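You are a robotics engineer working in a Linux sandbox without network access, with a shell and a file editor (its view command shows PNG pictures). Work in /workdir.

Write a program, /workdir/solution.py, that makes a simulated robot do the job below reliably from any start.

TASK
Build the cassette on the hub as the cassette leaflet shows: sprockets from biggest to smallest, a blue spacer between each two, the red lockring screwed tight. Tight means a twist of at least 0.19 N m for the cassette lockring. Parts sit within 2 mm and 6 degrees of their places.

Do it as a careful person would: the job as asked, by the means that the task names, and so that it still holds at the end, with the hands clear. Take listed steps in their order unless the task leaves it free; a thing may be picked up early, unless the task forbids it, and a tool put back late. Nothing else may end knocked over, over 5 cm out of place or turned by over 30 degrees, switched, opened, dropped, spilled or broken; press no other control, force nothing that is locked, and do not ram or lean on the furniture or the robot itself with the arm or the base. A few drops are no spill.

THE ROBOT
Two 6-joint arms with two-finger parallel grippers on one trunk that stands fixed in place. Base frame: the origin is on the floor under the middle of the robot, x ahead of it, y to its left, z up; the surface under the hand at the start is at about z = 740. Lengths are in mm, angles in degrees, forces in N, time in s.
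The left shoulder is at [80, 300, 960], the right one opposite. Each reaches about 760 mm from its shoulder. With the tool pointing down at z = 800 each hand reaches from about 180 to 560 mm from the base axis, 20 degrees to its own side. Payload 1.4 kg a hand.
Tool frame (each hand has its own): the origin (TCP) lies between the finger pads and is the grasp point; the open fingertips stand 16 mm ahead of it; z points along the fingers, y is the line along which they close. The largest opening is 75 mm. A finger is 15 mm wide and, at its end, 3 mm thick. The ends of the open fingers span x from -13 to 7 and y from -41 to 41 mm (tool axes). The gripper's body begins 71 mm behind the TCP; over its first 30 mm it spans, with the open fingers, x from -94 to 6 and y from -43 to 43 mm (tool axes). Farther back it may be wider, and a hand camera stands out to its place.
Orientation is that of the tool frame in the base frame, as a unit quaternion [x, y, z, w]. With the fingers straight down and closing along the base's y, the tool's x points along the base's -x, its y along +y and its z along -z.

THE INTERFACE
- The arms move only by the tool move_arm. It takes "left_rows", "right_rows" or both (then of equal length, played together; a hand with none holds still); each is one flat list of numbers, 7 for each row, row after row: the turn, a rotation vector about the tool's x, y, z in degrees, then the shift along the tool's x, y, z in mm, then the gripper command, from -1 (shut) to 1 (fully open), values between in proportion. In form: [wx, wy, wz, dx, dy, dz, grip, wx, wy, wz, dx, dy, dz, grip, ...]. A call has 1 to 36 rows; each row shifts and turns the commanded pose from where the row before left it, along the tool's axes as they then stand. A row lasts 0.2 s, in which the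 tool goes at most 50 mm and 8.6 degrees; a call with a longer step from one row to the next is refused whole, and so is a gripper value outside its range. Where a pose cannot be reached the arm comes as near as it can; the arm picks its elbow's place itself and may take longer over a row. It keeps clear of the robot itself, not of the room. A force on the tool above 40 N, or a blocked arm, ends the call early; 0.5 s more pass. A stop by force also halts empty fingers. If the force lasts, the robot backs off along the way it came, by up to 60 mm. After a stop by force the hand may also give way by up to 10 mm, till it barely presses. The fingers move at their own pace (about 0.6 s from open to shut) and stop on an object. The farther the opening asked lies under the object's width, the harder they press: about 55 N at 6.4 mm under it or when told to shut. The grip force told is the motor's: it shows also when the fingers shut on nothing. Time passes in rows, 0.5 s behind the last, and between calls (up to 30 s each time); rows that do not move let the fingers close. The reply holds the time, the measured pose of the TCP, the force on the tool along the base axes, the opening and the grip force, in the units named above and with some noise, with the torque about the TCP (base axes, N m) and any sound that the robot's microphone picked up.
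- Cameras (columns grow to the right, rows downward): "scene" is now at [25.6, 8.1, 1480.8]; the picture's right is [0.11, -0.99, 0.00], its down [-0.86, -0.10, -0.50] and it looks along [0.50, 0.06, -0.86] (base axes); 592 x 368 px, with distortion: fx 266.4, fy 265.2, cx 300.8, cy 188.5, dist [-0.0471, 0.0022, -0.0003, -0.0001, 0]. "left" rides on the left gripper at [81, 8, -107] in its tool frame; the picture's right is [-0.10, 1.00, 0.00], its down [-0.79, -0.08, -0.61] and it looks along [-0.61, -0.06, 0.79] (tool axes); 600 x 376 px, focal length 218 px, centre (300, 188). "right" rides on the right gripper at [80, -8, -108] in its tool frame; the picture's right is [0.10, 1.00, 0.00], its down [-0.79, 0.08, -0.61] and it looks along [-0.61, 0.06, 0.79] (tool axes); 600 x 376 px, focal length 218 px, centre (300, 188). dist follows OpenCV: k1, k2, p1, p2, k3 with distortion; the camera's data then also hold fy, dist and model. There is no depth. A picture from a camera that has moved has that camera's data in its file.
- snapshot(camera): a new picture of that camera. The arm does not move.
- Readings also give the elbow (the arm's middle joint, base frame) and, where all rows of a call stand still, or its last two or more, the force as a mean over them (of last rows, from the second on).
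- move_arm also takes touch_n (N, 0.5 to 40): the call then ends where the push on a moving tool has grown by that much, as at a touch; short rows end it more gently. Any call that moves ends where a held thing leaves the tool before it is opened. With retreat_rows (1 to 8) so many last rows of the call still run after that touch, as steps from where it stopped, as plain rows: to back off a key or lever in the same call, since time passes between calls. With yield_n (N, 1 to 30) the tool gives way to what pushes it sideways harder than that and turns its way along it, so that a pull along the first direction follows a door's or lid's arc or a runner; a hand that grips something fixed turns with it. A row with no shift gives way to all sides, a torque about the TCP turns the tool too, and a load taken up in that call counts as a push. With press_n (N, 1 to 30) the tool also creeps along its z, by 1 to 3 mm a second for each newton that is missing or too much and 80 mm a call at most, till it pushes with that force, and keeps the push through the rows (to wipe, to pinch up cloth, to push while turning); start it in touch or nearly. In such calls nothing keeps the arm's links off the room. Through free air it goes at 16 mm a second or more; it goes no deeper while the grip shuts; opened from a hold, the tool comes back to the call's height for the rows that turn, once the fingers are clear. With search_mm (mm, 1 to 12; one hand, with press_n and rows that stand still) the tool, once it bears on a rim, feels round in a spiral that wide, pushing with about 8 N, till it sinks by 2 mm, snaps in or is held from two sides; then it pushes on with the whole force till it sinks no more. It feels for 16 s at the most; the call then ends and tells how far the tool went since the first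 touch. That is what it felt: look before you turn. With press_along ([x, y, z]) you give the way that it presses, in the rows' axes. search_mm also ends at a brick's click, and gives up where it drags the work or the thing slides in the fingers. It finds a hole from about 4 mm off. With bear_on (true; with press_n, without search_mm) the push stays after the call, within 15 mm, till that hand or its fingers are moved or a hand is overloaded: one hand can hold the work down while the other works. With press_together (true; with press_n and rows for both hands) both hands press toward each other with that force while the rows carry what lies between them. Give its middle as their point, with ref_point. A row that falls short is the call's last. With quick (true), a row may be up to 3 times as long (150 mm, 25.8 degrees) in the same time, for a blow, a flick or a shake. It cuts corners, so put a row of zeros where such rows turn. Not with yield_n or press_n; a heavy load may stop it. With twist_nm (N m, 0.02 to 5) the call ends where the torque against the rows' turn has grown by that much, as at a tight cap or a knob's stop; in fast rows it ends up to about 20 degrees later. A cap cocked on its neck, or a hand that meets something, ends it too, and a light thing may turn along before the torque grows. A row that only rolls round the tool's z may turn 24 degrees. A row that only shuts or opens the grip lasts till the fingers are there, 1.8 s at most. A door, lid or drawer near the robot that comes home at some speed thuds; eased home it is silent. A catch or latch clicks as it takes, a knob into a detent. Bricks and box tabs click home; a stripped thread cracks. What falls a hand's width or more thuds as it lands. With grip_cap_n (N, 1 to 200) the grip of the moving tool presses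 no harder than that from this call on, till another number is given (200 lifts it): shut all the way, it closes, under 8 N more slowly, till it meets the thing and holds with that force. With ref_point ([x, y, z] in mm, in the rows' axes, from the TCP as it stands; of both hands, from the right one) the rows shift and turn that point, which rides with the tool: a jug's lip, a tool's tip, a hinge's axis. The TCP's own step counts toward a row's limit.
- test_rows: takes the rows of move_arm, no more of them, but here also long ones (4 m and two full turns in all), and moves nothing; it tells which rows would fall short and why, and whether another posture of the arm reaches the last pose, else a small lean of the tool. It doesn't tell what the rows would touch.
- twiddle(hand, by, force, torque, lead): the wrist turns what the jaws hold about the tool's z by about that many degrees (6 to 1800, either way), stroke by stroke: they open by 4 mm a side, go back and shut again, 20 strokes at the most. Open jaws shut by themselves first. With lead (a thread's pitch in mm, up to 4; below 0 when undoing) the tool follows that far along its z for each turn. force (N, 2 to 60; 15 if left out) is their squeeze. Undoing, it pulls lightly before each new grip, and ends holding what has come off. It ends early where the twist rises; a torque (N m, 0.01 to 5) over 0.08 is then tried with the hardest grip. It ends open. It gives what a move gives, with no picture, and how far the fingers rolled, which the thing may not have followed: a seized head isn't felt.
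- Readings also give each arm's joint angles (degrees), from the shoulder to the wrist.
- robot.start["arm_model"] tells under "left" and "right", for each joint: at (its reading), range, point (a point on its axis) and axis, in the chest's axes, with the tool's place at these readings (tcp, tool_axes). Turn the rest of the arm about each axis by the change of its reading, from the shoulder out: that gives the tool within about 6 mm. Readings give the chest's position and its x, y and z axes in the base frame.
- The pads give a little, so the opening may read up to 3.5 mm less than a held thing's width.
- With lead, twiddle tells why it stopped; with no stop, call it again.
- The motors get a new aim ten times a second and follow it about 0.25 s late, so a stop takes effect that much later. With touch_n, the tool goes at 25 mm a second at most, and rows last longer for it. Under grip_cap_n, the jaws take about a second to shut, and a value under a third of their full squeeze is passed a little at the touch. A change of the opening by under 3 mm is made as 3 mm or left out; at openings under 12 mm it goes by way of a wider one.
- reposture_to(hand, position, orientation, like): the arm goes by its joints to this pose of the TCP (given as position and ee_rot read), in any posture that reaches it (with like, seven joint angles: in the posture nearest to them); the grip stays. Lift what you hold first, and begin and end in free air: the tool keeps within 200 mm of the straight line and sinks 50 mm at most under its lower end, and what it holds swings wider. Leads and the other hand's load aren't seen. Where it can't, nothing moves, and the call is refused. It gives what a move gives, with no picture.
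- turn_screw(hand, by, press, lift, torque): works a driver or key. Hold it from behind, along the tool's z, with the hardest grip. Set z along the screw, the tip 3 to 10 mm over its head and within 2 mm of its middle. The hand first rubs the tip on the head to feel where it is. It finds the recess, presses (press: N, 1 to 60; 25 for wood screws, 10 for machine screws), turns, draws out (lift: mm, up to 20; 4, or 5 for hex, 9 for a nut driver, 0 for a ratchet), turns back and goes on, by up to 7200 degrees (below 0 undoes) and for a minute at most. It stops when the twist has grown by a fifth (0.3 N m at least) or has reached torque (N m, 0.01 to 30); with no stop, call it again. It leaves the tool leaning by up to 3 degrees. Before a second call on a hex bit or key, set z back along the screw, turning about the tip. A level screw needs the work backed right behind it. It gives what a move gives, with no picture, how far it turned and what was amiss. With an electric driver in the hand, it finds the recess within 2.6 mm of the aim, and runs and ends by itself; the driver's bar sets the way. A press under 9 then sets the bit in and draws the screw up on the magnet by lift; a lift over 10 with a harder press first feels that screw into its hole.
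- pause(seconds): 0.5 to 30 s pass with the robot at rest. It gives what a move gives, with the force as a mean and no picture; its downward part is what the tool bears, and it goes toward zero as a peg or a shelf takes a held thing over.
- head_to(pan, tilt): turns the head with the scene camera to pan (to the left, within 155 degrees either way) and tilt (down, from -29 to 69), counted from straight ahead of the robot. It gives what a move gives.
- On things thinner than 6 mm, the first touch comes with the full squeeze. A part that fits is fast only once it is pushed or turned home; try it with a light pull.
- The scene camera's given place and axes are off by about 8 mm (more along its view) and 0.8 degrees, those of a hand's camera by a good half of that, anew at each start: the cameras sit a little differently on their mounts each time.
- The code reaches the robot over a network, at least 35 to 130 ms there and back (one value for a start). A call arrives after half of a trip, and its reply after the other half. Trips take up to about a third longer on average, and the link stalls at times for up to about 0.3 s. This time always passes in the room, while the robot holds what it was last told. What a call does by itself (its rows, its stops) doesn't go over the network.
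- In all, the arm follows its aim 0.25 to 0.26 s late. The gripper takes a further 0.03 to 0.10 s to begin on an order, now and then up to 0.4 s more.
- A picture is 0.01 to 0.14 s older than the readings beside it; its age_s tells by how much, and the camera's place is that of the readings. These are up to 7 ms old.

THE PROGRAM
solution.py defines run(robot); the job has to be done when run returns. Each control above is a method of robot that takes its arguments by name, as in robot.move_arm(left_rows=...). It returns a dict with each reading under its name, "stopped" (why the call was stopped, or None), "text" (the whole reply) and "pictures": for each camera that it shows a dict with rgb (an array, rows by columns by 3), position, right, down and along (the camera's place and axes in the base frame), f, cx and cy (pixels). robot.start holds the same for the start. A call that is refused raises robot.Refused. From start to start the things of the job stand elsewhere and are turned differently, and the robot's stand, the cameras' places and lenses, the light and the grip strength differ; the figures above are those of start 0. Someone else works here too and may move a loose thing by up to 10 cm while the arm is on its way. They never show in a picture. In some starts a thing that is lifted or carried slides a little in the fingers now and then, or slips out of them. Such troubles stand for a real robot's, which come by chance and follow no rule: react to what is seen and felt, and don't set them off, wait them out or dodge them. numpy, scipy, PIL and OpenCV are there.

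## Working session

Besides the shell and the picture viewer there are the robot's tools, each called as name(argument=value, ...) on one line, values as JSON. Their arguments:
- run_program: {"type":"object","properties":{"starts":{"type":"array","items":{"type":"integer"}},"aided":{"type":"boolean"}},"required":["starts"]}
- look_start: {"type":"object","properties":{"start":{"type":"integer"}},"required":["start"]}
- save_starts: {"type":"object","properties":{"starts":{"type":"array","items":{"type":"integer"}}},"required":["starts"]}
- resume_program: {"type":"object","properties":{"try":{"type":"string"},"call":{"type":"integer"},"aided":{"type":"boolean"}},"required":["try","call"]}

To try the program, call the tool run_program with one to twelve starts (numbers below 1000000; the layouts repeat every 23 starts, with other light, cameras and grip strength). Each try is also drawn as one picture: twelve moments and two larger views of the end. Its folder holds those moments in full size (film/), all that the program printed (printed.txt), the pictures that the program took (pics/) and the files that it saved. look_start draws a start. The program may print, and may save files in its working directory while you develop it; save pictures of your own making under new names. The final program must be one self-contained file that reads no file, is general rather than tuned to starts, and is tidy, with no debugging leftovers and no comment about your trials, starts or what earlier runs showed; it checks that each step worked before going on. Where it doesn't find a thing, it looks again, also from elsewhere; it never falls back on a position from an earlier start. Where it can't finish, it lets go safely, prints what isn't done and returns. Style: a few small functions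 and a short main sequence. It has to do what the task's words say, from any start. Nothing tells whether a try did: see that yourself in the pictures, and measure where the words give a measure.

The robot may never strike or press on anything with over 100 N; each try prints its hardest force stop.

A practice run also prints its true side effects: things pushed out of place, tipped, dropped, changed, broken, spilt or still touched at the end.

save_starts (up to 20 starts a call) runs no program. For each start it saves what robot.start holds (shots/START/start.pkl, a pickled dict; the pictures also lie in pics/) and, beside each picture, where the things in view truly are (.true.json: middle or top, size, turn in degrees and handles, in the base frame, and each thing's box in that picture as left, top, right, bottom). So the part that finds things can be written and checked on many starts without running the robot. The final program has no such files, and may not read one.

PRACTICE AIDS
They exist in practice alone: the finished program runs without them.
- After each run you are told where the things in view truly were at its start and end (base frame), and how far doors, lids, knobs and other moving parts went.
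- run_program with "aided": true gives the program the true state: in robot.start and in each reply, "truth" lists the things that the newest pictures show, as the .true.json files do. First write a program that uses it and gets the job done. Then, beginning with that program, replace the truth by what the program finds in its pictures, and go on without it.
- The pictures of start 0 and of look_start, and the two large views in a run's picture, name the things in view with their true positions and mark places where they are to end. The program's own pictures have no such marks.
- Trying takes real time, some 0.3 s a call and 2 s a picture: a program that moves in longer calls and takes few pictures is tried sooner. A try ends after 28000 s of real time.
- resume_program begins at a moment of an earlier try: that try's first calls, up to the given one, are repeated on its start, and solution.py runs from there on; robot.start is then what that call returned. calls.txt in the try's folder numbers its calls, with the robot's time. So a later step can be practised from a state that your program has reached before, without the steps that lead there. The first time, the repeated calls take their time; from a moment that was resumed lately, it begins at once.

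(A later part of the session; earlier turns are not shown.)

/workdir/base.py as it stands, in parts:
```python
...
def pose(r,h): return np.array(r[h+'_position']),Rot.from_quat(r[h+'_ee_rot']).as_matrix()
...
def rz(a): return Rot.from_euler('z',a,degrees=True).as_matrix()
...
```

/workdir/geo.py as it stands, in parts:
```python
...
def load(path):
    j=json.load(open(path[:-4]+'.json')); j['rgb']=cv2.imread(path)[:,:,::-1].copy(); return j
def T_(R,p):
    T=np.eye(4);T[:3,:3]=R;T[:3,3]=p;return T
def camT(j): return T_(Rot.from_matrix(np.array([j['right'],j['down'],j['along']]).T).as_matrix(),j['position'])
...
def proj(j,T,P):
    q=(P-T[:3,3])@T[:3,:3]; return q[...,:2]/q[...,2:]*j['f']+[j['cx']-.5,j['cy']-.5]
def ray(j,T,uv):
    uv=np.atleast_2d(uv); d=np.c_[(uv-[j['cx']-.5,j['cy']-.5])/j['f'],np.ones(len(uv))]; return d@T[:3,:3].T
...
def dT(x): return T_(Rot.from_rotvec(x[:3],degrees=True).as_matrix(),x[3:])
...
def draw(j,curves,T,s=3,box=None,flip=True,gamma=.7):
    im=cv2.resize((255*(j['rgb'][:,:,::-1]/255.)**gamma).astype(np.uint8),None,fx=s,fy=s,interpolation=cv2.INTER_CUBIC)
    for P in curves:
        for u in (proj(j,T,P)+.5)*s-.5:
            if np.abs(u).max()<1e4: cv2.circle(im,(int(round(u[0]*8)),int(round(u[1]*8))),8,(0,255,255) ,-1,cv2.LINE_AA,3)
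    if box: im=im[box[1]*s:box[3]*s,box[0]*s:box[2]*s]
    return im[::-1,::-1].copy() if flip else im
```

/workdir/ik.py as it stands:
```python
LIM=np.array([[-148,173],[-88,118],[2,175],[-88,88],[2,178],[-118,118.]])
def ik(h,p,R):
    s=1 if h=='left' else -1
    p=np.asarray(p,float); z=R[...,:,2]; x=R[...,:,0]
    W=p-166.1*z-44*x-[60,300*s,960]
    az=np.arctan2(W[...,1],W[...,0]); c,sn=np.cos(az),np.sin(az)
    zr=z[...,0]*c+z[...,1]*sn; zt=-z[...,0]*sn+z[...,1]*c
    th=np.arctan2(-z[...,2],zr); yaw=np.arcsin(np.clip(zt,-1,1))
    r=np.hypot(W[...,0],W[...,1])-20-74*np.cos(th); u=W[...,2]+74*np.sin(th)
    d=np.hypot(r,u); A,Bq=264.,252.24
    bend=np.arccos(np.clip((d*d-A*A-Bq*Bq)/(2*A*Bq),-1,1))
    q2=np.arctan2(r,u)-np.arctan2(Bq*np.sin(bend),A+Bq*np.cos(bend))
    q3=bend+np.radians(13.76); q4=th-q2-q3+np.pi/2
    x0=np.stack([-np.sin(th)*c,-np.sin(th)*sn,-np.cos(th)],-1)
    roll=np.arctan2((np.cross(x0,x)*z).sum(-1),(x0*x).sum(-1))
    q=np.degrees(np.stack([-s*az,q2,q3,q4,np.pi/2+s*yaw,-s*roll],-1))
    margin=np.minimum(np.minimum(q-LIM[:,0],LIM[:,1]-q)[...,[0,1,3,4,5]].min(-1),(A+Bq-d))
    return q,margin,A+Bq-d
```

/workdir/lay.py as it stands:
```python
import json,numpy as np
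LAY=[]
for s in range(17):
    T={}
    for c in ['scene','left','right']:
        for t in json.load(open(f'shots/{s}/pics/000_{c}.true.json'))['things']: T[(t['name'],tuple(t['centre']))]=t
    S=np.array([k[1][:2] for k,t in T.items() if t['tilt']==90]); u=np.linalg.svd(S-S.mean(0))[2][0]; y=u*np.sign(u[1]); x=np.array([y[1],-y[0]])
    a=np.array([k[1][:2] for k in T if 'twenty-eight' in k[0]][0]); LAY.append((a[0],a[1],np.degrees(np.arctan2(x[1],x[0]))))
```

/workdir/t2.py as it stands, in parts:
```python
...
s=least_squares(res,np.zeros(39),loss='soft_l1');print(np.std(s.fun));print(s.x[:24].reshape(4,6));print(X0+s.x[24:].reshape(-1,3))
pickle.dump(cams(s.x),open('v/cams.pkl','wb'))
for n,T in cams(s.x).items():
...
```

View /workdir/v/a.png

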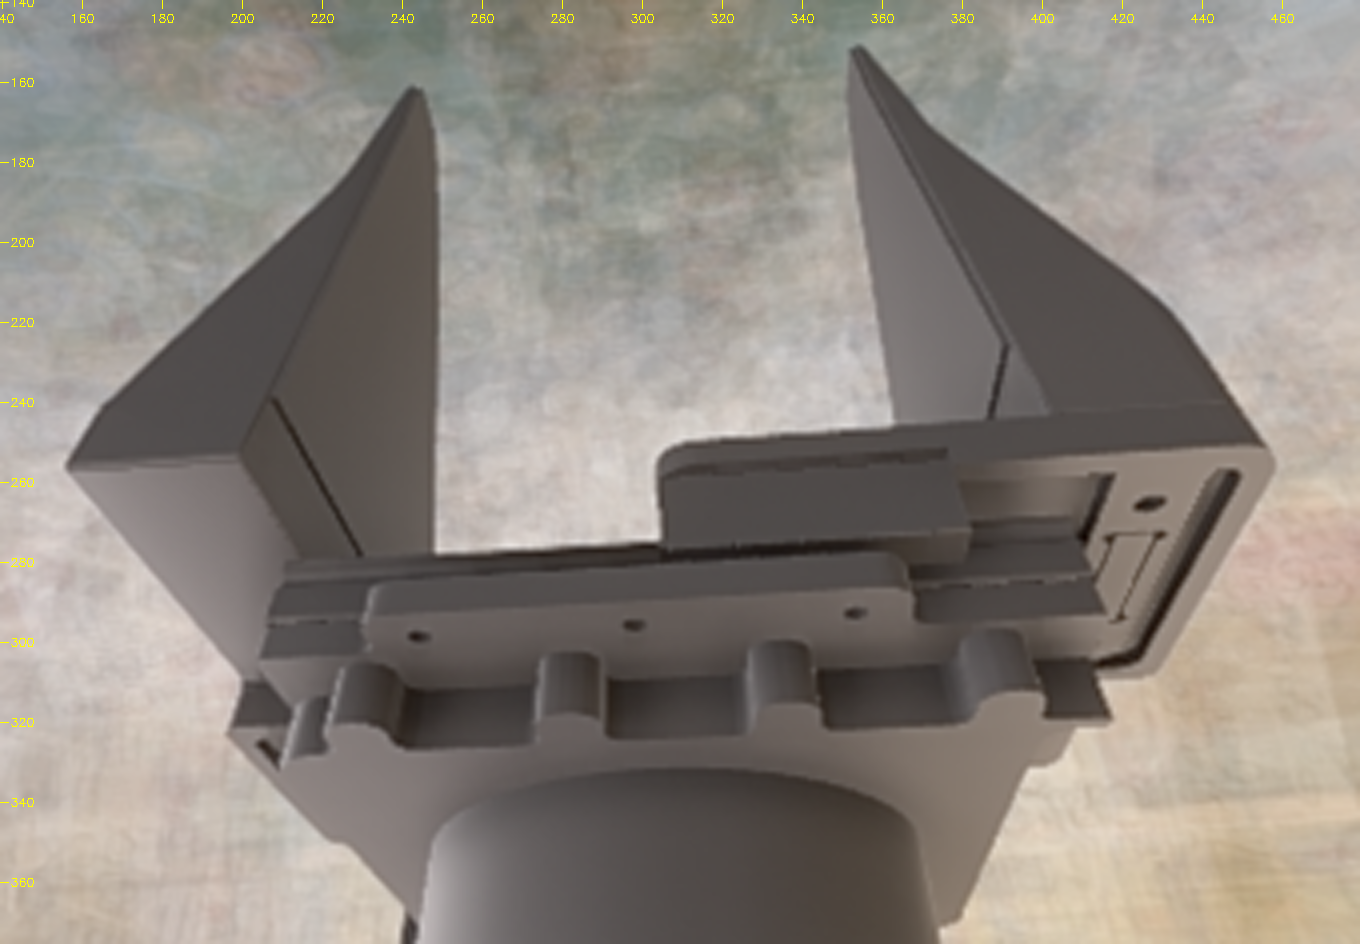

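```bash
cd /workdir; cat >> geo.py <<'E'
def seek(img,uv,n,reach,w=None,prior=1.0):
    s=np.arange(-reach-1,reach+1.01,.5,dtype=np.float32)
    p=(uv[:,None]+s[None,:,None]*n[:,None]).astype(np.float32)
    prof=cv2.remap(img,p[...,0],p[...,1],cv2.INTER_CUBIC,borderMode=cv2.BORDER_REPLICATE)
    g=prof[:,2:]-prof[:,:-2]; s=s[1:-1]
    g=np.linalg.norm(g,axis=-1) if w is None else (g*w[:,None]).sum(-1)
    pk=(g[:,1:-1]>=g[:,2:])&(g[:,1:-1]>=g[:,:-2])
    sc=np.where(pk,g[:,1:-1],0)*np.exp(-.5*(s[1:-1]/(reach*prior))**2)
    k=sc.argmax(1)+1;i=np.arange(len(k));a,b,c=g[i,k-1],g[i,k],g[i,k+1]
    d=s[k]+.25*(a-c)/np.minimum(a-2*b+c,-1e-6)
    ok=(sc.max(1)>0)&(uv[:,0]>2)&(uv[:,1]>2)&(uv[:,0]<img.shape[1]-3)&(uv[:,1]<img.shape[0]-3)
    return np.where(ok,d,0),np.where(ok,b,0)
def prep(rgb): return cv2.GaussianBlur(rgb.astype(np.float32),(0,0),.6)
def tensor(img,blur):
    gx=cv2.Sobel(img,-1,1,0)/8;gy=cv2.Sobel(img,-1,0,1)/8
    J=np.stack([(gx*gx).sum(-1),(gx*gy).sum(-1),(gy*gy).sum(-1)],-1)
    m=J[...,0]+J[...,2]; J=J/(m+40)[...,None]
    return cv2.GaussianBlur(J,(0,0),blur)
def escore(J,uv,n):
    h,w=J.shape[:2];x=np.rint(uv[...,0]).astype(int);y=np.rint(uv[...,1]).astype(int)
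    ok=(x>=0)&(y>=0)&(x<w)&(y<h);v=J[y.clip(0,h-1),x.clip(0,w-1)]
    c,s=n[...,0],n[...,1]
    return (((v[...,0]-v[...,2])*(c*c-s*s)+4*v[...,1]*c*s)*ok).mean(-1)
def normals(j,T,P,D):
    uv=proj(j,T,P);t=proj(j,T,P+.1*D)-uv;t/=np.linalg.norm(t,axis=-1,keepdims=True)+1e-12
    return uv,np.stack([t[...,1],-t[...,0]],-1)
E
cat > gfit.py <<'E'
from geo import *
st=pickle.load(open('shots/0/start.pkl','rb'))
M0=np.linalg.inv(T_(pose(st,'left')[1],pose(st,'left')[0]))@camT(st['pictures']['left'])
Ms=[]
for s in range(17):
    st=pickle.load(open(f'shots/{s}/start.pkl','rb'))
    for h in ['left','right']:
        M=np.linalg.inv(T_(pose(st,h)[1],pose(st,h)[0]))@camT(st['pictures'][h]); Ms.append(np.r_[M[:3,3],Rot.from_matrix(M[:3,:3]).as_rotvec(degrees=True)])
Ms=np.array(Ms);print(Ms[::2].mean(0),Ms[::2].std(0),Ms[1::2].mean(0))
m=Ms[::2].mean(0);M0=T_(Rot.from_rotvec(m[3:],degrees=True).as_matrix(),m[:3])
m=Ms[1::2].mean(0);MR=T_(Rot.from_rotvec(m[3:],degrees=True).as_matrix(),m[:3]); print(M0.round(4).tolist(),MR.round(4).tolist())
j0={'f':217.6,'cx':300,'cy':188}
raw=lambda u:140+(np.array(u,float)+.5)/4-.5
s=least_squares(lambda x:(proj(j0,T_(M0[:3,:3],M0[:3,3]+x),np.array([[5,-39,16],[5,39,16.]]))-raw([(414,87),(857,46)])).ravel(),np.zeros(3));print(s.x,s.fun)
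T=T_(M0[:3,:3],M0[:3,3]+s.x)
def on(u,k,v):
    d=ray(j0,T,raw(u))[0];return T[:3,3]+d*(v-T[k,3])/d[k]
for u in [(424,92),(437,140),(440,300),(434,552),(414,90),(241,455),(273,399),(361,553)]: print('A',on(u,1,-37.5))
for u in [(850,52),(849,90),(893,423),(858,50),(1050,412),(1007,343),(990,415)]: print('B',on(u,1,37.5))
E
python3 gfit.py
```

```text
[  80.75    8.06 -108.68  -28.41  -31.4    91.73] [0.39 0.2  0.24 0.06 0.06 0.08] [  79.61   -8.17 -108.06  -30.56  -27.75   81.05]
[[-0.0971, -0.7871, -0.6092, 80.7484], [0.9953, -0.0763, -0.0601, 8.0599], [0.0009, -0.6121, 0.7908, -108.6761], [0.0, 0.0, 0.0, 1.0]] [[0.0981, -0.7868, -0.6094, 79.6123], [0.9952, 0.0779, 0.0596, -8.1665], [0.0006, -0.6123, 0.7906, -108.0615], [0.0, 0.0, 0.0, 1.0]]
[-0.23  0.73 -9.2 ] [-0.03 -0.4   0.03  0.39]
A [  3.56 -37.5   15.87]
A [ -6.53 -37.5   15.4 ]
A [-25.98 -37.5   -6.83]
A [-48.73 -37.5  -41.78]
A [  6.8  -37.5   11.21]
A [ 11.54 -37.5  -65.9 ]
A [ 10.17 -37.5  -57.9 ]
A [-21.59 -37.5  -57.37]
B [ 5.09 37.5  14.53]
B [-1.92 37.5  13.6 ]
B [-35.55  37.5  -31.76]
B [ 8.7  37.5   8.62]
B [ 17.61  37.5  -71.04]
B [ 15.35  37.5  -61.2 ]
B [  4.48  37.5  -61.19]
```

```bash
cd /workdir; cat >> gfit.py <<'E'
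V={'a0':(on((426,95),1,-37.5),-1),'a1':(on((437,140),1,-37.5),-1),'a2':(on((440,300),1,-37.5),-1),'a3':(on((434,545),1,-37.5),-1),
'a4':(on((408,91),0,6),-1),'a5':(on((338,187),0,8),-1),'a6':(on((103,408),0,12),-1),'a7':(on((67,466),0,13),-1),'a8':(on((200,628),2,-68),-1),
'a9':(on((412,95),1,-37.5),-1),'a10':(on((241,455),1,-37.5),-1),'at':(on((410,86),2,16),-1),'au':(on((421,88),2,16),-1),
'b0':(on((850,55),1,37.5),1),'b1':(on((849,90),1,37.5),1),'b2':(on((892,415),1,37.5),1),
'b4':(on((865,50),0,6),1),'b5':(on((928,123),0,8),1),'b6':(on((1100,250),0,12),1),'b7':(on((1165,305),0,12),1),'b8':(on((1272,452),0,14),1),'b9':(on((1272,472),2,-72),1),'b10':(on((1160,665),2,-72),1),
'bt':(on((852,46),2,16),1),'bu':(on((862,45),2,16),1),'b11':(on((860,55),1,37.5),1),'b12':(on((1045,402),1,37.5),1),
'c0':(on((700,442),0,14),1),'c1':(on((885,425),0,14),1),'c2':(on((658,472),2,-72),1),'c3':(on((661,535),2,-72),1)}
E_=[('a0','a1'),('a1','a2'),('a2','a3'),('a4','a5'),('a5','a6'),('a6','a7'),('a7','a8'),('a9','a10'),('at','au'),('b0','b1'),('b1','b2'),('b4','b5'),('b5','b6'),('b6','b7'),('b7','b8'),('b9','b10'),('bt','bu'),('b11','b12'),('c0','c1'),('c2','c3')]
names=list(V);X0=np.array([V[k][0] for k in names]);side=np.array([V[k][1] for k in names])
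I0,I1,F=[],[],[]
for a,b in E_:
    n=max(1,int(np.linalg.norm(proj(j0,T,V[a][0])-proj(j0,T,V[b][0]))/5))
    for f in (np.arange(n)+.5)/n: I0.append(names.index(a));I1.append(names.index(b));F.append(f)
F=np.array(F)[:,None]
def model(X,h,w):
    Y=X+np.outer(side*(w-75)/2,[0,1,0])
    if h=='right': Y=Y*[1,-1,1]
    D=Y[I1]-Y[I0];return Y[I0]+F*D,D/np.linalg.norm(D,axis=1)[:,None]
cams=[];data=[]
for s in range(17):
    st=pickle.load(open(f'shots/{s}/start.pkl','rb'))
    for h in ['left','right']:
        ims=[(st['pictures'][h]['rgb'],75)]
        if s in(0,4,6):
            L=[r['pictures'][h]['rgb'] for hh,r in pickle.load(open(f'runs/006_start{s}/log.pkl','rb'))[0] if hh==h]
            ims=[(np.mean(L[:-4],0),75),(L[-4],48.75),(L[-3],26.25),(L[-2],0)]
        M=M0 if h=='left' else MR
        img=prep(ims[0][0]);P,D=model(X0,h,75);_,n=normals(j0,M,P,D)
        G=np.stack(np.meshgrid(np.arange(-12,13,1.5),np.arange(-12,13,1.5),np.arange(-36,37,2.)),-1).reshape(-1,3)
        q=((P-M[:3,3])@M[:3,:3])[None]-G[:,None];uv=q[...,:2]/q[...,2:]*217.6+[299.5,187.5]
        sc=escore(tensor(img,2),uv,n);g=G[sc.argmax()]
        cams.append([h,np.r_[0,0,0,g]]);data+=[(len(cams)-1,prep(i),w) for i,w in ims]
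C0=np.array([c[1] for c in cams]);X=X0.copy();C=C0.copy()
def cT(i,C): return (M0 if cams[i][0]=='left' else MR)@dT(C[i])
from scipy.sparse import lil_matrix
for reach in (5,4,3,2,2):
    obs=[]
    for i,img,w in data:
        P,D=model(X,cams[i][0],w);uv,n=normals(j0,cT(i,C),P,D);d,g=seek(img,uv,n,reach)
        wt=np.clip(g/15,0,1)
        if w<70: wt=wt*np.array([names[k][0]!='c' and (w>40 or names[k] not in('a0','a1','a2','b0','b1')) for k in I0])
        obs.append((uv+d[:,None]*n,n,wt*(2 if len([1 for k in data if k[0]==i])>1 else 1)))
    def res(x):
        X=x[:X0.size].reshape(-1,3);C=x[X0.size:].reshape(-1,6);r=[]
        for (i,img,w),(t,n,wt) in zip(data,obs):
            P,D=model(X,cams[i][0],w);r.append(((proj(j0,cT(i,C),P)-t)*n).sum(1)*wt)
        r=np.concatenate(r);r=r/np.sqrt(np.sqrt(1+(r/.4)**2))
        sym=X[names.index('at')]+X[names.index('au')],X[names.index('bt')]+X[names.index('bu')]
        return np.r_[r,(X-X0).ravel()*.05,(C/[.5,.5,.5,4,4,12]).ravel()*.4,(sym[0]-sym[1]*[1,-1,1])*2,(sym[0][2]-32)*2]
    s=least_squares(res,np.r_[X.ravel(),C.ravel()],max_nfev=8);X=s.x[:X0.size].reshape(-1,3);C=s.x[X0.size:].reshape(-1,6);print(reach,np.std(s.fun))
for k,x in zip(names,X):print(k,x,end='; ')
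print();print(C.mean(0),C.std(0));print(C[:14])
pickle.dump((names,X,side,E_,C),open('v/grip.pkl','wb'))
ims=[]
for k in (0,1,2,4,6,9):
    i,img,w=data[k];ims.append(draw({'rgb':img.clip(0,255),**j0},[model(X,cams[i][0],w)[0]],cT(i,C),s=2,box=(120,130,470,330),flip=False))
cv2.imwrite('v/a.png',np.vstack([np.hstack(ims[i:i+2]) for i in (0,2,4)]))
E
time python3 gfit.py | tail -22
```

```text
B [  4.48  37.5  -61.19]
5 0.6696627057041287
4 0.5639373025520472
3 0.49824159341949337
2 0.4316234053519177
2 0.4075996347223598
a0 [  0.39 -38.91  18.92]; a1 [ -6.64 -38.47  17.65]; a2 [-19.24 -38.37   3.78]; a3 [-60.09 -41.16 -41.81]; a4 [ 15.64 -31.94   5.91]; a5 [  6.83 -44.25 -13.24]; a6 [  7.67 -60.4  -54.31]; a7 [  7.42 -60.43 -61.73]; a8 [-21.01 -62.04 -60.95]; a9 [  4.07 -37.41  21.03]; a10 [  7.29 -38.76 -36.06]; at [  5.02 -40.03  15.98]; au [  4.42 -38.19  15.98]; b0 [ 4.56 33.71  8.13]; b1 [-8.21 36.49 16.9 ]; b2 [-39.68  38.78 -17.28]; b4 [ 5.9  39.95  9.94]; b5 [  6.13  43.82 -11.87]; b6 [  6.38  58.28 -46.24]; b7 [  5.76  59.98 -50.16]; b8 [ 13.57  53.79 -66.09]; b9 [  8.59  62.43 -66.16]; b10 [-16.34  61.   -67.39]; bt [ 4.7  38.26 15.97]; bu [ 4.73 39.96 15.97]; b11 [ 5.96 37.27 -8.32]; b12 [  21.74   36.57 -106.21]; c0 [  6.18   9.48 -62.57]; c1 [  5.93  28.5  -62.33]; c2 [ 21.     2.75 -73.9 ]; c3 [ 11.01   2.26 -70.68]; 
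[-0.01  0.08  0.05 -0.33 -0.51  2.4 ] [0.3  0.48 0.31 2.26 2.75 6.26]
[[-0.49 -0.28  0.41  0.97  4.64 -6.05]
 [-0.3   0.88 -0.23  3.44 -3.85 20.13]
 [-0.6  -0.17 -0.04 -4.22  3.37  2.02]
 [ 0.58  0.52  0.01 -1.2  -2.16 -4.85]
 [-0.03 -0.79  0.04 -2.66  2.01  6.56]
 [-0.55  0.26  0.03 -1.88 -0.8  -6.21]
 [ 0.14 -0.19 -0.2  -3.75 -4.83 10.4 ]
 [-0.34  1.47 -0.48  2.87  1.17  5.88]
 [ 0.19 -0.5   0.17 -2.66 -3.76 18.63]
 [ 0.22  0.47  0.18  0.98 -2.31 -0.1 ]
 [-0.14 -0.09  0.08  0.54 -3.17  7.68]
 [ 0.05  1.06 -0.32  1.84  2.47  4.36]
 [ 0.29 -0.51 -0.52  0.82 -1.45 -3.1 ]
 [ 0.04  0.22  0.18 -2.56  5.   -4.03]]
real	0m46.462s
user	0m56.625s
sys	0m0.623s
```

View /workdir/v/a.png

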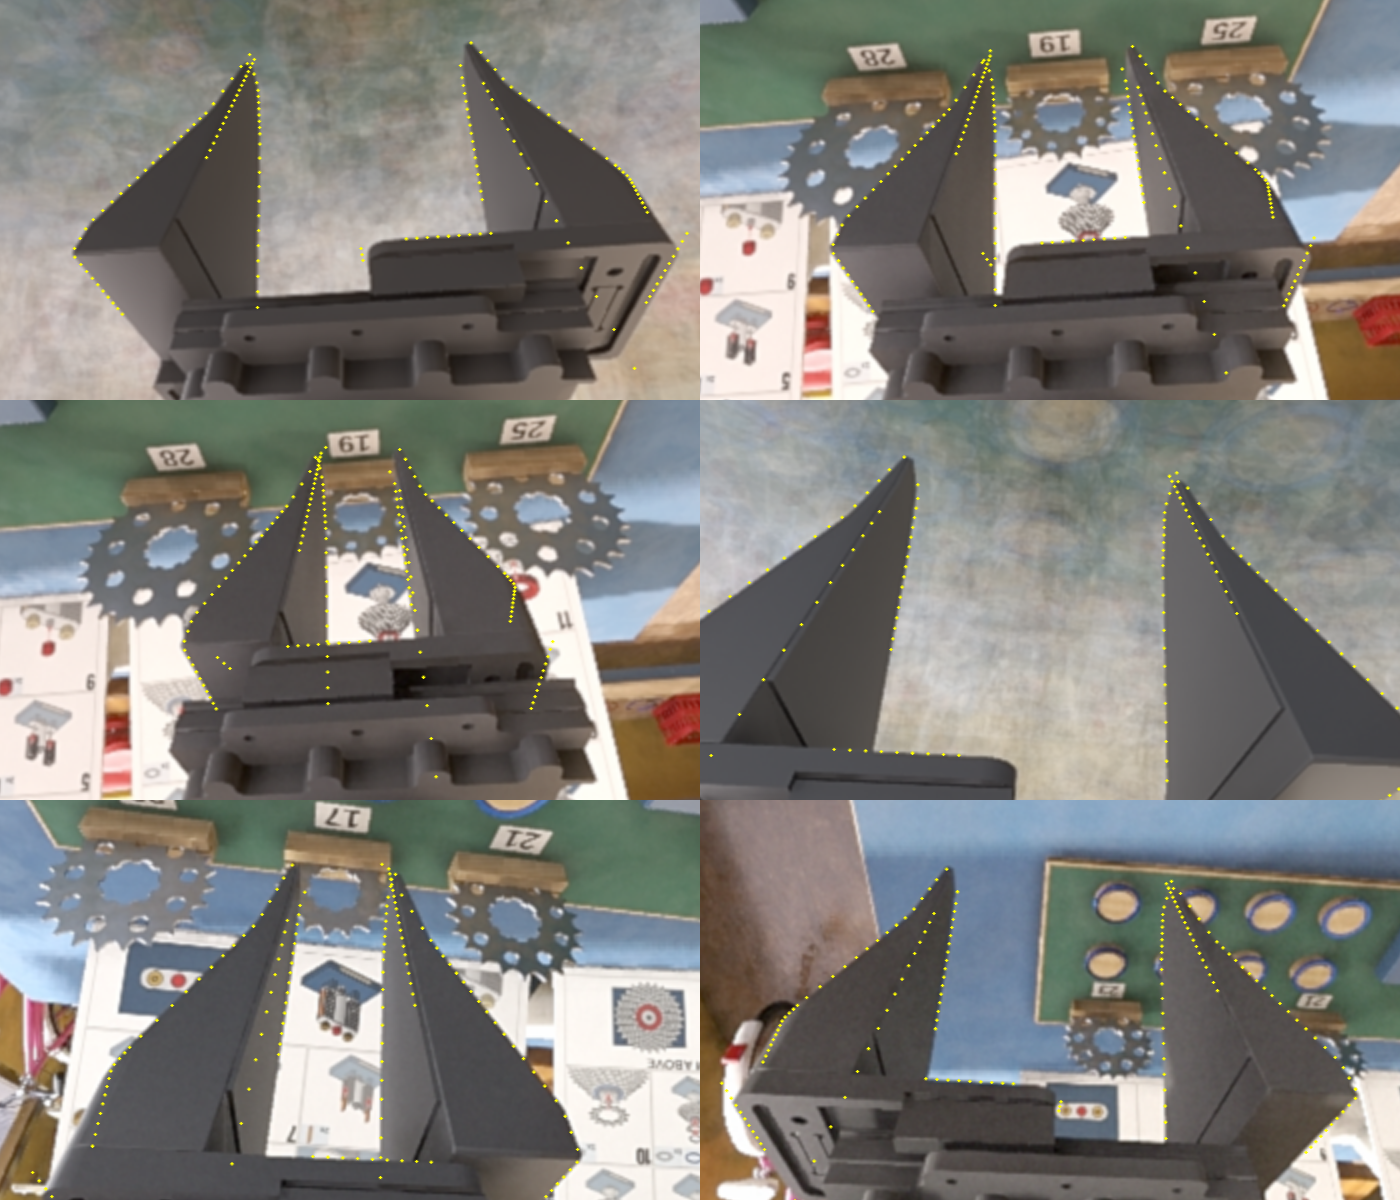

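```bash
cd /workdir; cat > gfit2.py <<'E'
from geo import *
M0=np.array([[-0.0971, -0.7871, -0.6092, 80.7484], [0.9953, -0.0763, -0.0601, 8.0599], [0.0009, -0.6121, 0.7908, -108.6761], [0.0, 0.0, 0.0, 1.0]]);MR=np.array([[0.0981, -0.7868, -0.6094, 79.6123], [0.9952, 0.0779, 0.0596, -8.1665], [0.0006, -0.6123, 0.7906, -108.0615], [0.0, 0.0, 0.0, 1.0]])
j0={'f':217.6,'cx':300,'cy':188}
p0=dict(xf=6,yi=37.7,zt=16,yo=40,y1=44,z1=-12.5,y2=60.3,z2=-53,z3=-62,xb0=-7,zb0=16,xb1=-40,zb1=-19,yb=38,zc=-62.4,z4=-67,y4=60.5,xt=0,xf2=6,ya=60.3)
def edges(p):
    g=dict(zip(p0,p));globals().update(g);E=[]
    for s in(-1,1):
        m=np.array([1,s,1])
        E+=[(s,np.array(a)*m,np.array(b)*m,n) for a,b,n in [((xf,yi,zt),(xf,yo,zt),1),((xf,yo,zt),(xf,y1,z1),7),((xf,y1,z1),(xf2,y2,z2),14),((xf2,y2,z2),(xf2,y2,z3),3),((xt,yi,zt),(xb0,yi,zb0),2),((xb0,yi,zb0),(xb1,yb,zb1),12)]]
    E+=[(-1,np.array((xf2,-y2,z3)),np.array((-20,-ya,z3)),6),(1,np.array((xf2,9,zc)),np.array((xf2,28,zc)),6),(1,np.array((xf2-3,y4,z4)),np.array((-20,y4,z4)),6)]
    return E
def model(p,h,w):
    P=[];D=[]
    for s,a,b,n in edges(p):
        for f in (np.arange(n)+.5)/n: P.append(a+f*(b-a)+[0,s*(w-75)/2,0]);D.append((b-a)/np.linalg.norm(b-a))
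    m=[1,-1 if h=='right' else 1,1]
    return np.array(P)*m,np.array(D)*m
p=np.array(list(p0.values()),float);pp=p.copy()
C=pickle.load(open('v/grip.pkl','rb'))[4];cams=[];data=[]
for s in range(17):
    st=pickle.load(open(f'shots/{s}/start.pkl','rb'))
    for h in ['left','right']:
        ims=[(st['pictures'][h]['rgb'],75)]
        if s in(0,4,6):
            L=[r['pictures'][h]['rgb'] for hh,r in pickle.load(open(f'runs/006_start{s}/log.pkl','rb'))[0] if hh==h]
            ims=[(np.mean(L[:-4],0),75),(L[-4],48.75),(L[-3],26.25),(L[-2],0)]
        cams.append(h);data+=[(len(cams)-1,prep(i),w) for i,w in ims]
def cT(i,C): return (M0 if cams[i]=='left' else MR)@dT(C[i])
idx=np.concatenate([[k]*e[3] for k,e in enumerate(edges(p))])
for reach in (4,3,2,2,2):
    obs=[]
    for i,img,w in data:
        P,D=model(p,cams[i],w);uv,n=normals(j0,cT(i,C),P,D);d,g=seek(img,uv,n,reach)
        wt=np.clip(g/15,0,1)
        if w<70: wt=wt*(idx!=13)*(idx!=12)*(idx!=14)
        if w<10: wt=wt*~np.isin(idx,[4,5,10,11])
        obs.append((uv+d[:,None]*n,n,wt*(2 if i//2 in(0,4,6) else 1)))
    def res(x,full=False):
        p=x[:len(pp)];C=x[len(pp):].reshape(-1,6);r=[];M={}
        for (i,img,w),(t,n,wt) in zip(data,obs):
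            if (cams[i],w) not in M: M[cams[i],w]=model(p,cams[i],w)[0]
            r.append(((proj(j0,cT(i,C),M[cams[i],w])-t)*n).sum(1)*wt)
        if full: return np.array(r)
        r=np.concatenate(r);r=r/np.sqrt(np.sqrt(1+(r/.4)**2))
        wp=np.full(len(pp),.1);wp[[0,2]]=20
        return np.r_[r,(p-pp)*wp,(C/[.4,.4,.4,3,3,8]).ravel()*.3]
    s=least_squares(res,np.r_[p,C.ravel()],max_nfev=6);p=s.x[:len(pp)];C=s.x[len(pp):].reshape(-1,6);print(reach,np.std(s.fun))
print({k:round(float(v),2) for k,v in zip(p0,p)});print(C.mean(0),C.std(0));print(C[[0,1,8,9,12,13]])
R=res(s.x,True);print([round(float(np.median(np.abs(R[:,idx==k]))),2) for k in range(15)])
pickle.dump((p,C),open('v/grip2.pkl','wb'))
ims=[]
for k in (0,2,4,9):
    i,img,w=data[k];ims.append(draw({'rgb':img.clip(0,255),**j0},[model(p,cams[i],w)[0]],cT(i,C),s=2,box=(120,140,470,310),flip=False))
cv2.imwrite('v/a.png',np.vstack([np.hstack(ims[i:i+2]) for i in (0,2)]))
E
time python3 gfit2.py
```

```text
4 0.4979132634804254
3 0.4281970456673142
2 0.3880310471111695
2 0.3827245630594132
2 0.3818379921408495
{'xf': 6.0, 'yi': 37.33, 'zt': 16.0, 'yo': 39.71, 'y1': 44.37, 'z1': -10.23, 'y2': 60.36, 'z2': -52.3, 'z3': -60.73, 'xb0': -12.55, 'zb0': 10.31, 'xb1': -39.41, 'zb1': -20.15, 'yb': 38.81, 'zc': -62.44, 'z4': -66.98, 'y4': 58.86, 'xt': -5.99, 'xf2': 7.46, 'ya': 60.39}
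[ 0.07  0.14  0.04 -0.51 -1.1   2.78] [0.28 0.32 0.3  2.4  2.75 6.23]
[[-0.    0.03  0.4   0.5   4.73 -5.78]
 [-0.06  0.44 -0.24  3.91 -4.29 20.22]
 [ 0.56 -0.21  0.37 -2.76 -3.95 18.74]
 [ 0.45  0.23  0.11  1.08 -2.74  0.02]
 [ 0.49 -0.21 -0.55  0.36 -1.85 -2.72]
 [ 0.03 -0.1   0.14 -2.18  4.15 -3.7 ]]
[0.22, 0.28, 0.35, 0.2, 0.16, 0.2, 0.2, 0.25, 0.31, 0.75, 0.21, 0.2, 0.04, 0.06, 0.05]
real	0m52.610s
user	0m57.180s
sys	0m0.495s
```

View /workdir/v/a.png

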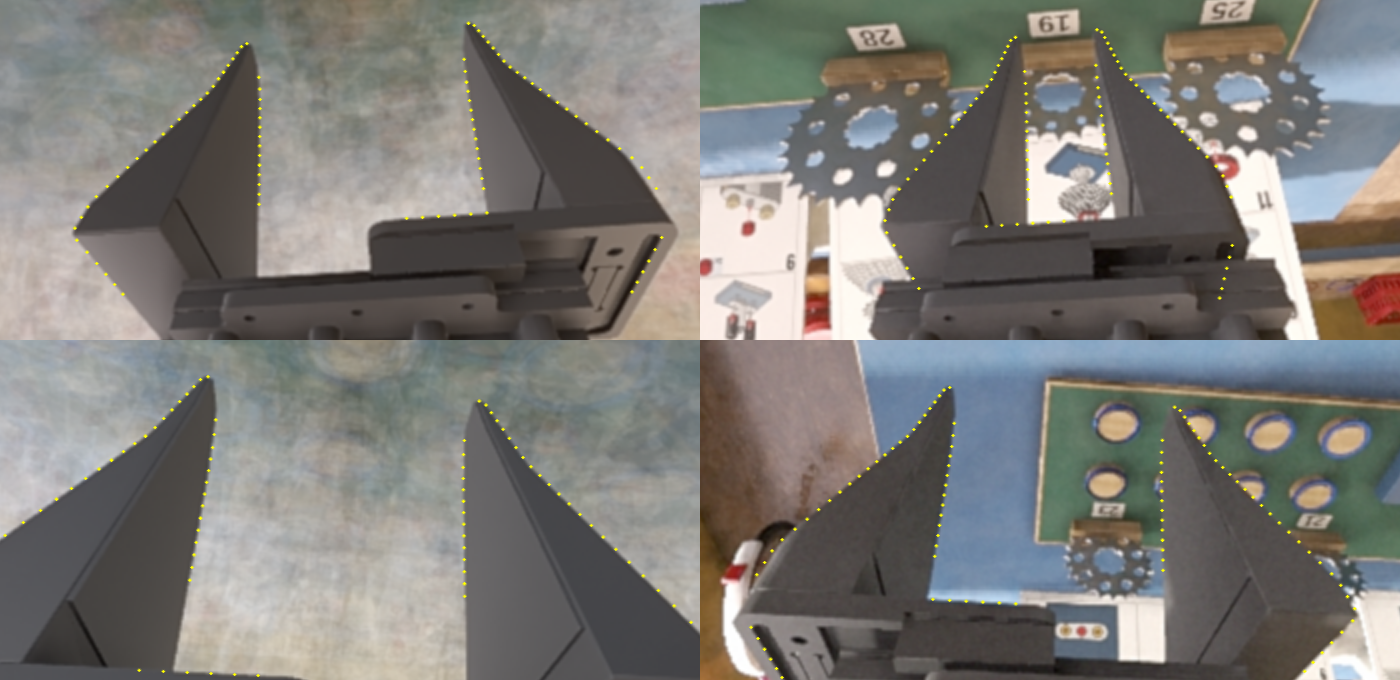

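```bash
cd /workdir
cat > t4.py <<'E'
from geo import *
C=pickle.load(open('v/cams.pkl','rb'))
def rect(j,T,z,x0,x1,y0,y1,s):
    X,Y=np.meshgrid(np.arange(x1,x0,-1/s),np.arange(y1,y0,-1/s),indexing='ij')
    uv=proj(j,T,np.stack([X,Y,0*X+z],-1)).astype(np.float32)
    im=cv2.remap(j['rgb'][:,:,::-1].copy(),uv[...,0],uv[...,1],cv2.INTER_CUBIC)
    for y in range(y1,y0,-50): cv2.putText(im,str(y),(int((y1-y)*s),12),0,.35,(0,255,255)); cv2.line(im,(int((y1-y)*s),0),(int((y1-y)*s),20),(0,255,255))
    for x in range(x1,x0,-50): cv2.putText(im,str(x),(3,int((x1-x)*s)),0,.35,(0,255,255)); cv2.line(im,(0,int((x1-x)*s)),(20,int((x1-x)*s)),(0,255,255))
    return im
j=load('runs/004_start0/pics/008_left.png')
a=rect(j,C['008'],749,-220,50,-550,350,1.5)
st=pickle.load(open('shots/0/start.pkl','rb'));j=st['pictures']['left']
# quick pose from hand-picked pegs
P=np.array([[-113.7,266.1,765],[-113.7,174.1,765],[-113.7,84.6,765],[-151,-244.5,765],[-151,-319.5,765],[-76,-319.5,765],[-76,-394.5,765],[-1,126,793]])
U=(np.array([(849,317),(725,336),(607,357),(181,381),(93,396),(166,471),(87,483),(688,487)])+.5)*600/1400-.5
T0=np.linalg.inv(T_(rz(4.96),[548,152,0]))@camT(j)
s=least_squares(lambda x:(proj(j,T0@dT(x),P)-U).ravel(),np.zeros(6),loss='soft_l1');print(s.x,s.fun)
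b=rect(j,T0@dT(s.x),749,-220,50,-550,350,1.5)
j=load('runs/004_start0/pics/003_left.png')
cv2.imwrite('v/a.png',np.vstack([a,b,rect(j,C['003'],749,-220,50,-550,350,1.5)]))
E
python3 t4.py
```

```text
[ 5.08  1.05 -0.54  1.37 25.63 -4.39] [ 0.1  -0.11 -0.22  0.56  0.32 -0.2  -0.31 -0.05  0.32 -0.06 -0.5   0.05  0.28  0.11 -0.04 -0.24]
```

View /workdir/v/a.png

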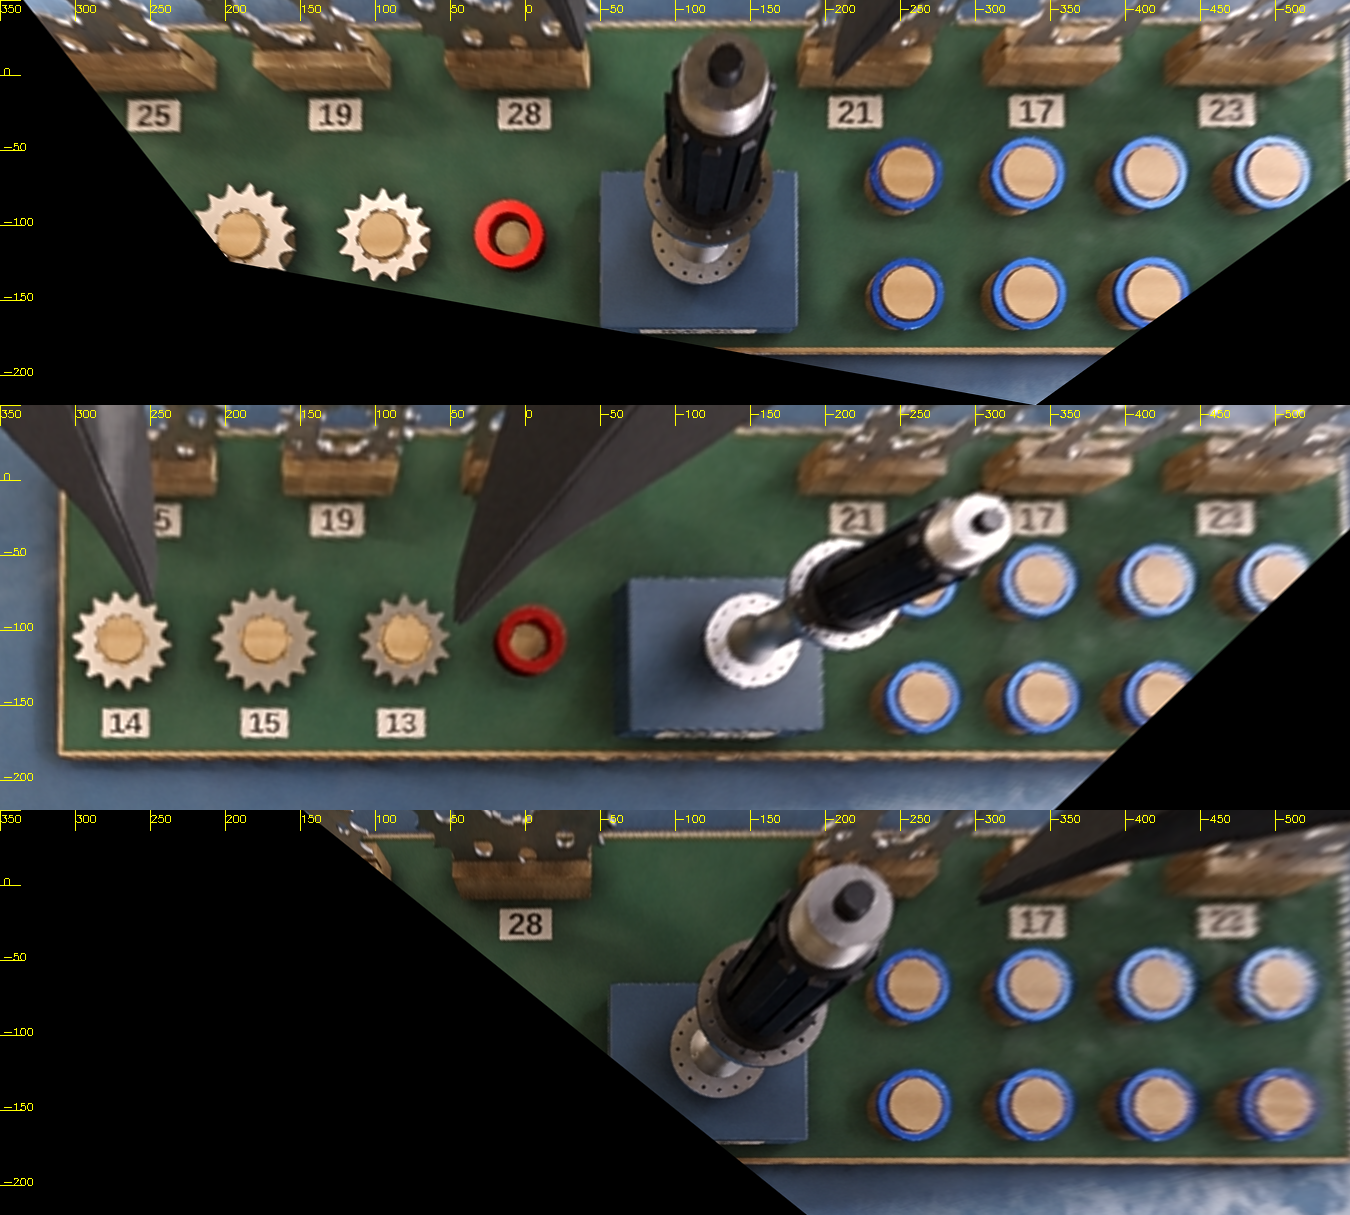

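```bash
cd /workdir; cat > bfit.py <<'E'
from geo import *
exec(open('ik.py').read())
M0=np.array([[-0.0971, -0.7871, -0.6092, 80.7484], [0.9953, -0.0763, -0.0601, 8.0599], [0.0009, -0.6121, 0.7908, -108.6761], [0.0, 0.0, 0.0, 1.0]]);MR=np.array([[0.0981, -0.7868, -0.6094, 79.6123], [0.9952, 0.0779, 0.0596, -8.1665], [0.0006, -0.6123, 0.7906, -108.0615], [0.0, 0.0, 0.0, 1.0]])
for M in (M0,MR): M[:3,:3]=Rot.from_matrix(M[:3,:3]).as_matrix()
MOUNT={'left':M0,'right':MR}
GC=pickle.load(open('v/grip2.pkl','rb'))[1]
def seg(a,b,step):
    a,b=np.array(a,float),np.array(b,float);L=np.linalg.norm(b-a);n=step if isinstance(step,int) else max(1,round(L/step))
    return np.c_[a+((np.arange(n)+.5)/n)[:,None]*(b-a),np.tile((b-a)/L,(n,1))]
def ring(c,r,n=24):
    a=np.arange(n)*2*np.pi/n;return np.c_[np.array(c)+r*np.c_[np.cos(a),np.sin(a),0*a],-np.sin(a),np.cos(a),0*a]
def box(x0,x1,y0,y1,z,n):
    c=[(x0,y0,z),(x1,y0,z),(x1,y1,z),(x0,y1,z)];return np.vstack([seg(c[i],c[(i+1)%4],n[i%2]) for i in range(4)])
SY=[0,248,-459,-218,126,-336];FY=[174.1,266.1,84.6]
SP=[(x,y) for x in(-76,-151) for y in(-244.5,-319.5,-394.5,-469.5)]
p0=dict(z=750,lx=-26,fx=-163,lw=17,lh=10,x0=-182,x1=30,y0=-535,y1=307,sx=-10,pz=765.5,pr=16.5,sr=21.5,sz=764.5,fz=765,fr=15.5,ffx=-113.7,f0=174.1,f1=266.1,f2=84.6,ly=0)
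def bmodel(p):
    globals().update(zip(p0,p));FY=[f0,f1,f2]
    L=[box(lx-lh,lx+lh,y+ly-lw,y+ly+lw,z+.3,(3,5)) for y in SY]+[box(fx-lh,fx+lh,y-lw,y+lw,z+.3,(3,5)) for y in FY]
    Bd=box(x0,x1,y0,y1,z,(14,50));Bd[:,3:]*=-1
    S=[seg((sx,y+30,z),(sx,y-30,z),5) for y in SY]
    Pg=[ring((x,y,pz),pr,16) for x,y in SP]; Fg=[ring((ffx,y,fz),fr,16) for y in FY]
    Rg=[ring((x,y,sz),sr,16) for x,y in SP]
    parts=[np.vstack(L),Bd,np.vstack(S),np.vstack(Pg),np.vstack(Fg),np.vstack(Rg)]
    return np.vstack(parts),np.concatenate([[i]*len(a) for i,a in enumerate(parts)])
def green(img):
    s=img.sum(-1)+30;return np.clip(((img[...,1]-np.maximum(img[...,0],img[...,2]*.9))/s-.015)/.04,0,1).astype(np.float32)
def gmask(j,M,w=75):
    m=np.zeros((376,600),np.uint8)
    for s in(-1,1):
        P=np.array([(6,37,17),(6,41,17),(-7,37,17),(6,61,-52),(6,62,-70),(-60,38,-42),(-94,37,-70),(6,37,-70)])*[1,s,1]+[0,s*(w-75)/2,0]
        cv2.fillConvexPoly(m,cv2.convexHull(proj(j,M,P).astype(np.int32)),1)
    P=np.array([(x,y,z) for x in(8,-94) for y in(-50,50) for z in(-66,-95)]+[(-44,y,-150) for y in(-25,25)])[:8]
    u=proj(j,M,P);u=np.vstack([u,[u[:,0].min(),376],[u[:,0].max(),376]])
    cv2.fillConvexPoly(m,cv2.convexHull(u.astype(np.int32)),1)
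    return cv2.dilate(m,np.ones((7,7)))
def look(a,uv):
    return cv2.remap(a,uv[...,0].astype(np.float32).reshape(len(uv),-1),uv[...,1].astype(np.float32).reshape(len(uv),-1),cv2.INTER_LINEAR).reshape(uv.shape[:-1]+a.shape[2:])
def measure(j,T,Cv,kind,reach):
    uv,n=normals(j,T,Cv[:,:3],Cv[:,3:]);front=((Cv[:,:3]-T[:3,3])@T[:3,2])>30
    uv[~front]=-10
    w=np.where((kind<3)[:,None],[.6,.6,.5],np.where((kind<5)[:,None],[.8,.5,-.2],[-.3,0,.9])).astype(np.float32)
    d,g=seek(j['img'],uv,n,reach,w);t=uv+d[:,None]*n
    wt=np.clip(g/20,0,1)*(look(j['mask'],uv)==0)*np.where(kind<3,look(j['green'],t-3*n)>.5,1)
    return t,n,wt
def refine(j,T0,Cv,kind,x,reaches,sig):
    for reach in reaches:
        t,n,wt=measure(j,T0@dT(x),Cv,kind,reach)
        for it in range(3):
            f=lambda x:((proj(j,T0@dT(x),Cv[:,:3])-t)*n).sum(1)
            r=f(x);Jm=np.stack([(f(x+.01*e)-r)/.01 for e in np.eye(6)],1);W=wt/(1+(r/(.25*reach))**2)**2
            x=x-np.linalg.solve(Jm.T@(Jm*W[:,None])+np.diag(1/sig**2),Jm.T@(W*r)+x/sig**2)
    return x,((np.abs(f(x))<1)*wt).sum(),(wt>0).sum()
def coarse(j,T0,Cv,kind):
    c=Cv[(kind<3)|(kind==5)];G=cv2.GaussianBlur(j['green'],(0,0),3);best=[]
    for rz_ in(-3,0,3):
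      for dz in(-15,0,15):
        T=T0@dT(np.array([0,0,rz_,0,0,dz]));q=(c[:,:3]-T[:3,3])@T[:3,:3];ok=q[:,2]>40
        uv,n=normals(j,T,c[ok,:3],c[ok,3:]);A=np.array([(a,b,0) for a in np.arange(-10,10.1,.8) for b in np.arange(-8,8.1,.8)])
        Q=np.einsum('nk,akl->anl',q[ok],Rot.from_rotvec(A,degrees=True).as_matrix());U=Q[...,:2]/Q[...,2:]*j['f']+[299.5,187.5]
        ins=(U[...,0]>4)&(U[...,0]<595)&(U[...,1]>4)&(U[...,1]<371)&(look(j['mask'],U)==0)
        sc=((look(G,U-3*n)-look(G,U+3*n))*ins).sum(1);k=sc.argmax();best.append((sc[k],np.r_[A[k,:2],rz_,0,0,dz]))
    best.sort(key=lambda b:-b[0]);return [b[1] for b in best[:4]]
if __name__=='__main__':
    p=np.array(list(p0.values()),float);Cv,kind=bmodel(p);data=[]
    exec(open('lay.py').read())
    for s in(0,4,6):
        log=pickle.load(open(f'runs/006_start{s}/log.pkl','rb'))[0];B=T_(rz(LAY[s][2]),[LAY[s][0],LAY[s][1],0])
        for k,(h,r) in enumerate(log):
            if k%25>20: continue
            j=r['pictures'][h];M=MOUNT[h]@dT(GC[2*s+(h=='right')]);Tt=camT(j)@np.linalg.inv(MOUNT[h])
            j['img']=prep(j['rgb']);j['green']=green(j['img']);j['mask']=gmask(j,M);T0=np.linalg.inv(B)@Tt@M
            R=[refine(j,T0,Cv,kind,x,(8,5,4,3,2),np.array([4,4,3,15,15,15.])) for x in coarse(j,T0,Cv,kind)]
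            x,sc,nn=max(R,key=lambda r:r[1]);data.append(dict(s=s,h=h,j=j,T=T0@dT(x),Tt=Tt,M=M,B=B,sc=sc,nn=nn))
            if s==0:print(k,x,int(sc),nn)
    pickle.dump(data,open('v/bdata.pkl','wb'))
E
time python3 bfit.py
```

```text
0 [ 4.14  1.97 -0.21 -3.75  8.92  0.92] 214 290
1 [ 5.01  1.69 -0.57  8.66  7.57  1.32] 287 330
2 [3.19 2.62 2.15 4.33 9.35 9.15] 207 264
3 [ 3.43 -0.47 -3.75  6.22 -1.64 -5.13] 277 321
4 [ 4.62  0.66 -2.87  6.15 -1.31 -2.18] 178 238
5 [ 4.76  1.58 -0.53  8.08 10.15 -0.62] 217 231
6 [ 4.72  0.88 -1.14  4.19  9.14 -0.53] 248 288
7 [ 3.54  2.05  0.62 -4.45  6.78  1.44] 99 158
8 [ 3.53  2.14  0.42 -3.74  5.35  2.24] 72 137
9 [ 4.17  1.98 -0.16  1.72  7.35  1.11] 166 259
10 [ 3.88  1.15 -0.67 -2.84  4.7   2.25] 64 138
11 [ 3.88  0.98 -1.23 -7.54  6.35  0.84] 72 139
12 [ 3.   -0.7  -3.57 -3.02 10.14  3.28] 117 149
13 [ 3.28  1.75  0.17 -3.84  5.25  2.12] 81 125
14 [ 3.96  0.72 -1.36 -7.08 -1.23  4.32] 71 116
15 [ 5.07  0.84 -1.56 -7.42  1.49  5.4 ] 62 86
16 [ 5.12  1.19 -0.1  -1.17  2.52  4.21] 67 90
17 [4.68 1.38 1.18 4.1  2.54 5.72] 57 65
18 [ 3.86  1.99  0.31 -6.14  7.61  1.16] 128 191
19 [ 2.42 -2.34 -2.84  5.03  2.78 -2.28] 74 99
20 [-0.49  3.82  1.15 -8.28 -3.5   2.35] 79 96
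25 [-1.68  0.02 -0.74 -0.43 -2.   -2.56] 333 388
26 [-1.45 -0.39 -1.26  2.19 -2.45 -1.41] 149 179
27 [-0.82  0.14 -0.15  2.41  1.05 -1.93] 182 229
28 [-0.09 -0.58 -2.13  2.58  0.78  1.38] 140 160
29 [-1.02 -0.11 -2.01  4.19 -2.17 -0.12] 117 141
30 [-1.29 -0.35 -1.16  2.19 -1.45 -0.32] 175 216
31 [-0.97 -0.47 -1.53  2.92  0.65 -1.15] 287 336
32 [-1.19  0.32 -0.83  1.58  0.85 -3.48] 261 323
33 [-1.41 -0.42 -1.05  1.43 -0.07 -3.21] 218 306
34 [-1.22  0.72 -0.84  0.08  0.59 -4.3 ] 167 243
35 [-1.41 -0.3  -1.15  1.04 -0.09 -5.38] 175 248
36 [-1.27 -0.44 -1.29  0.45  0.21 -5.19] 180 252
37 [-0.23 -0.56 -1.5  -1.02  1.97 -4.51] 187 230
38 [-1.25  0.18 -0.19 -0.67  0.61 -3.92] 183 252
39 [-0.93  0.12 -0.91 -0.34  1.14 -2.81] 102 169
40 [-0.34 -0.56 -1.13 -0.84  4.23 -3.27] 88 128
41 [-0.75  0.17 -0.58 -1.12  3.8  -3.32] 107 164
42 [-0.82  0.13 -0.51 -0.28  2.59 -1.7 ] 73 93
43 [-1.16  0.12 -0.91  1.49  0.58 -2.41] 223 273
44 [ 0.22  1.95  0.56 -5.02  4.25 -5.63] 174 216
45 [ 0.22 -1.03 -1.03  1.18  2.81 -3.28] 214 283
real	0m26.882s
user	0m25.573s
sys	0m2.849s
```

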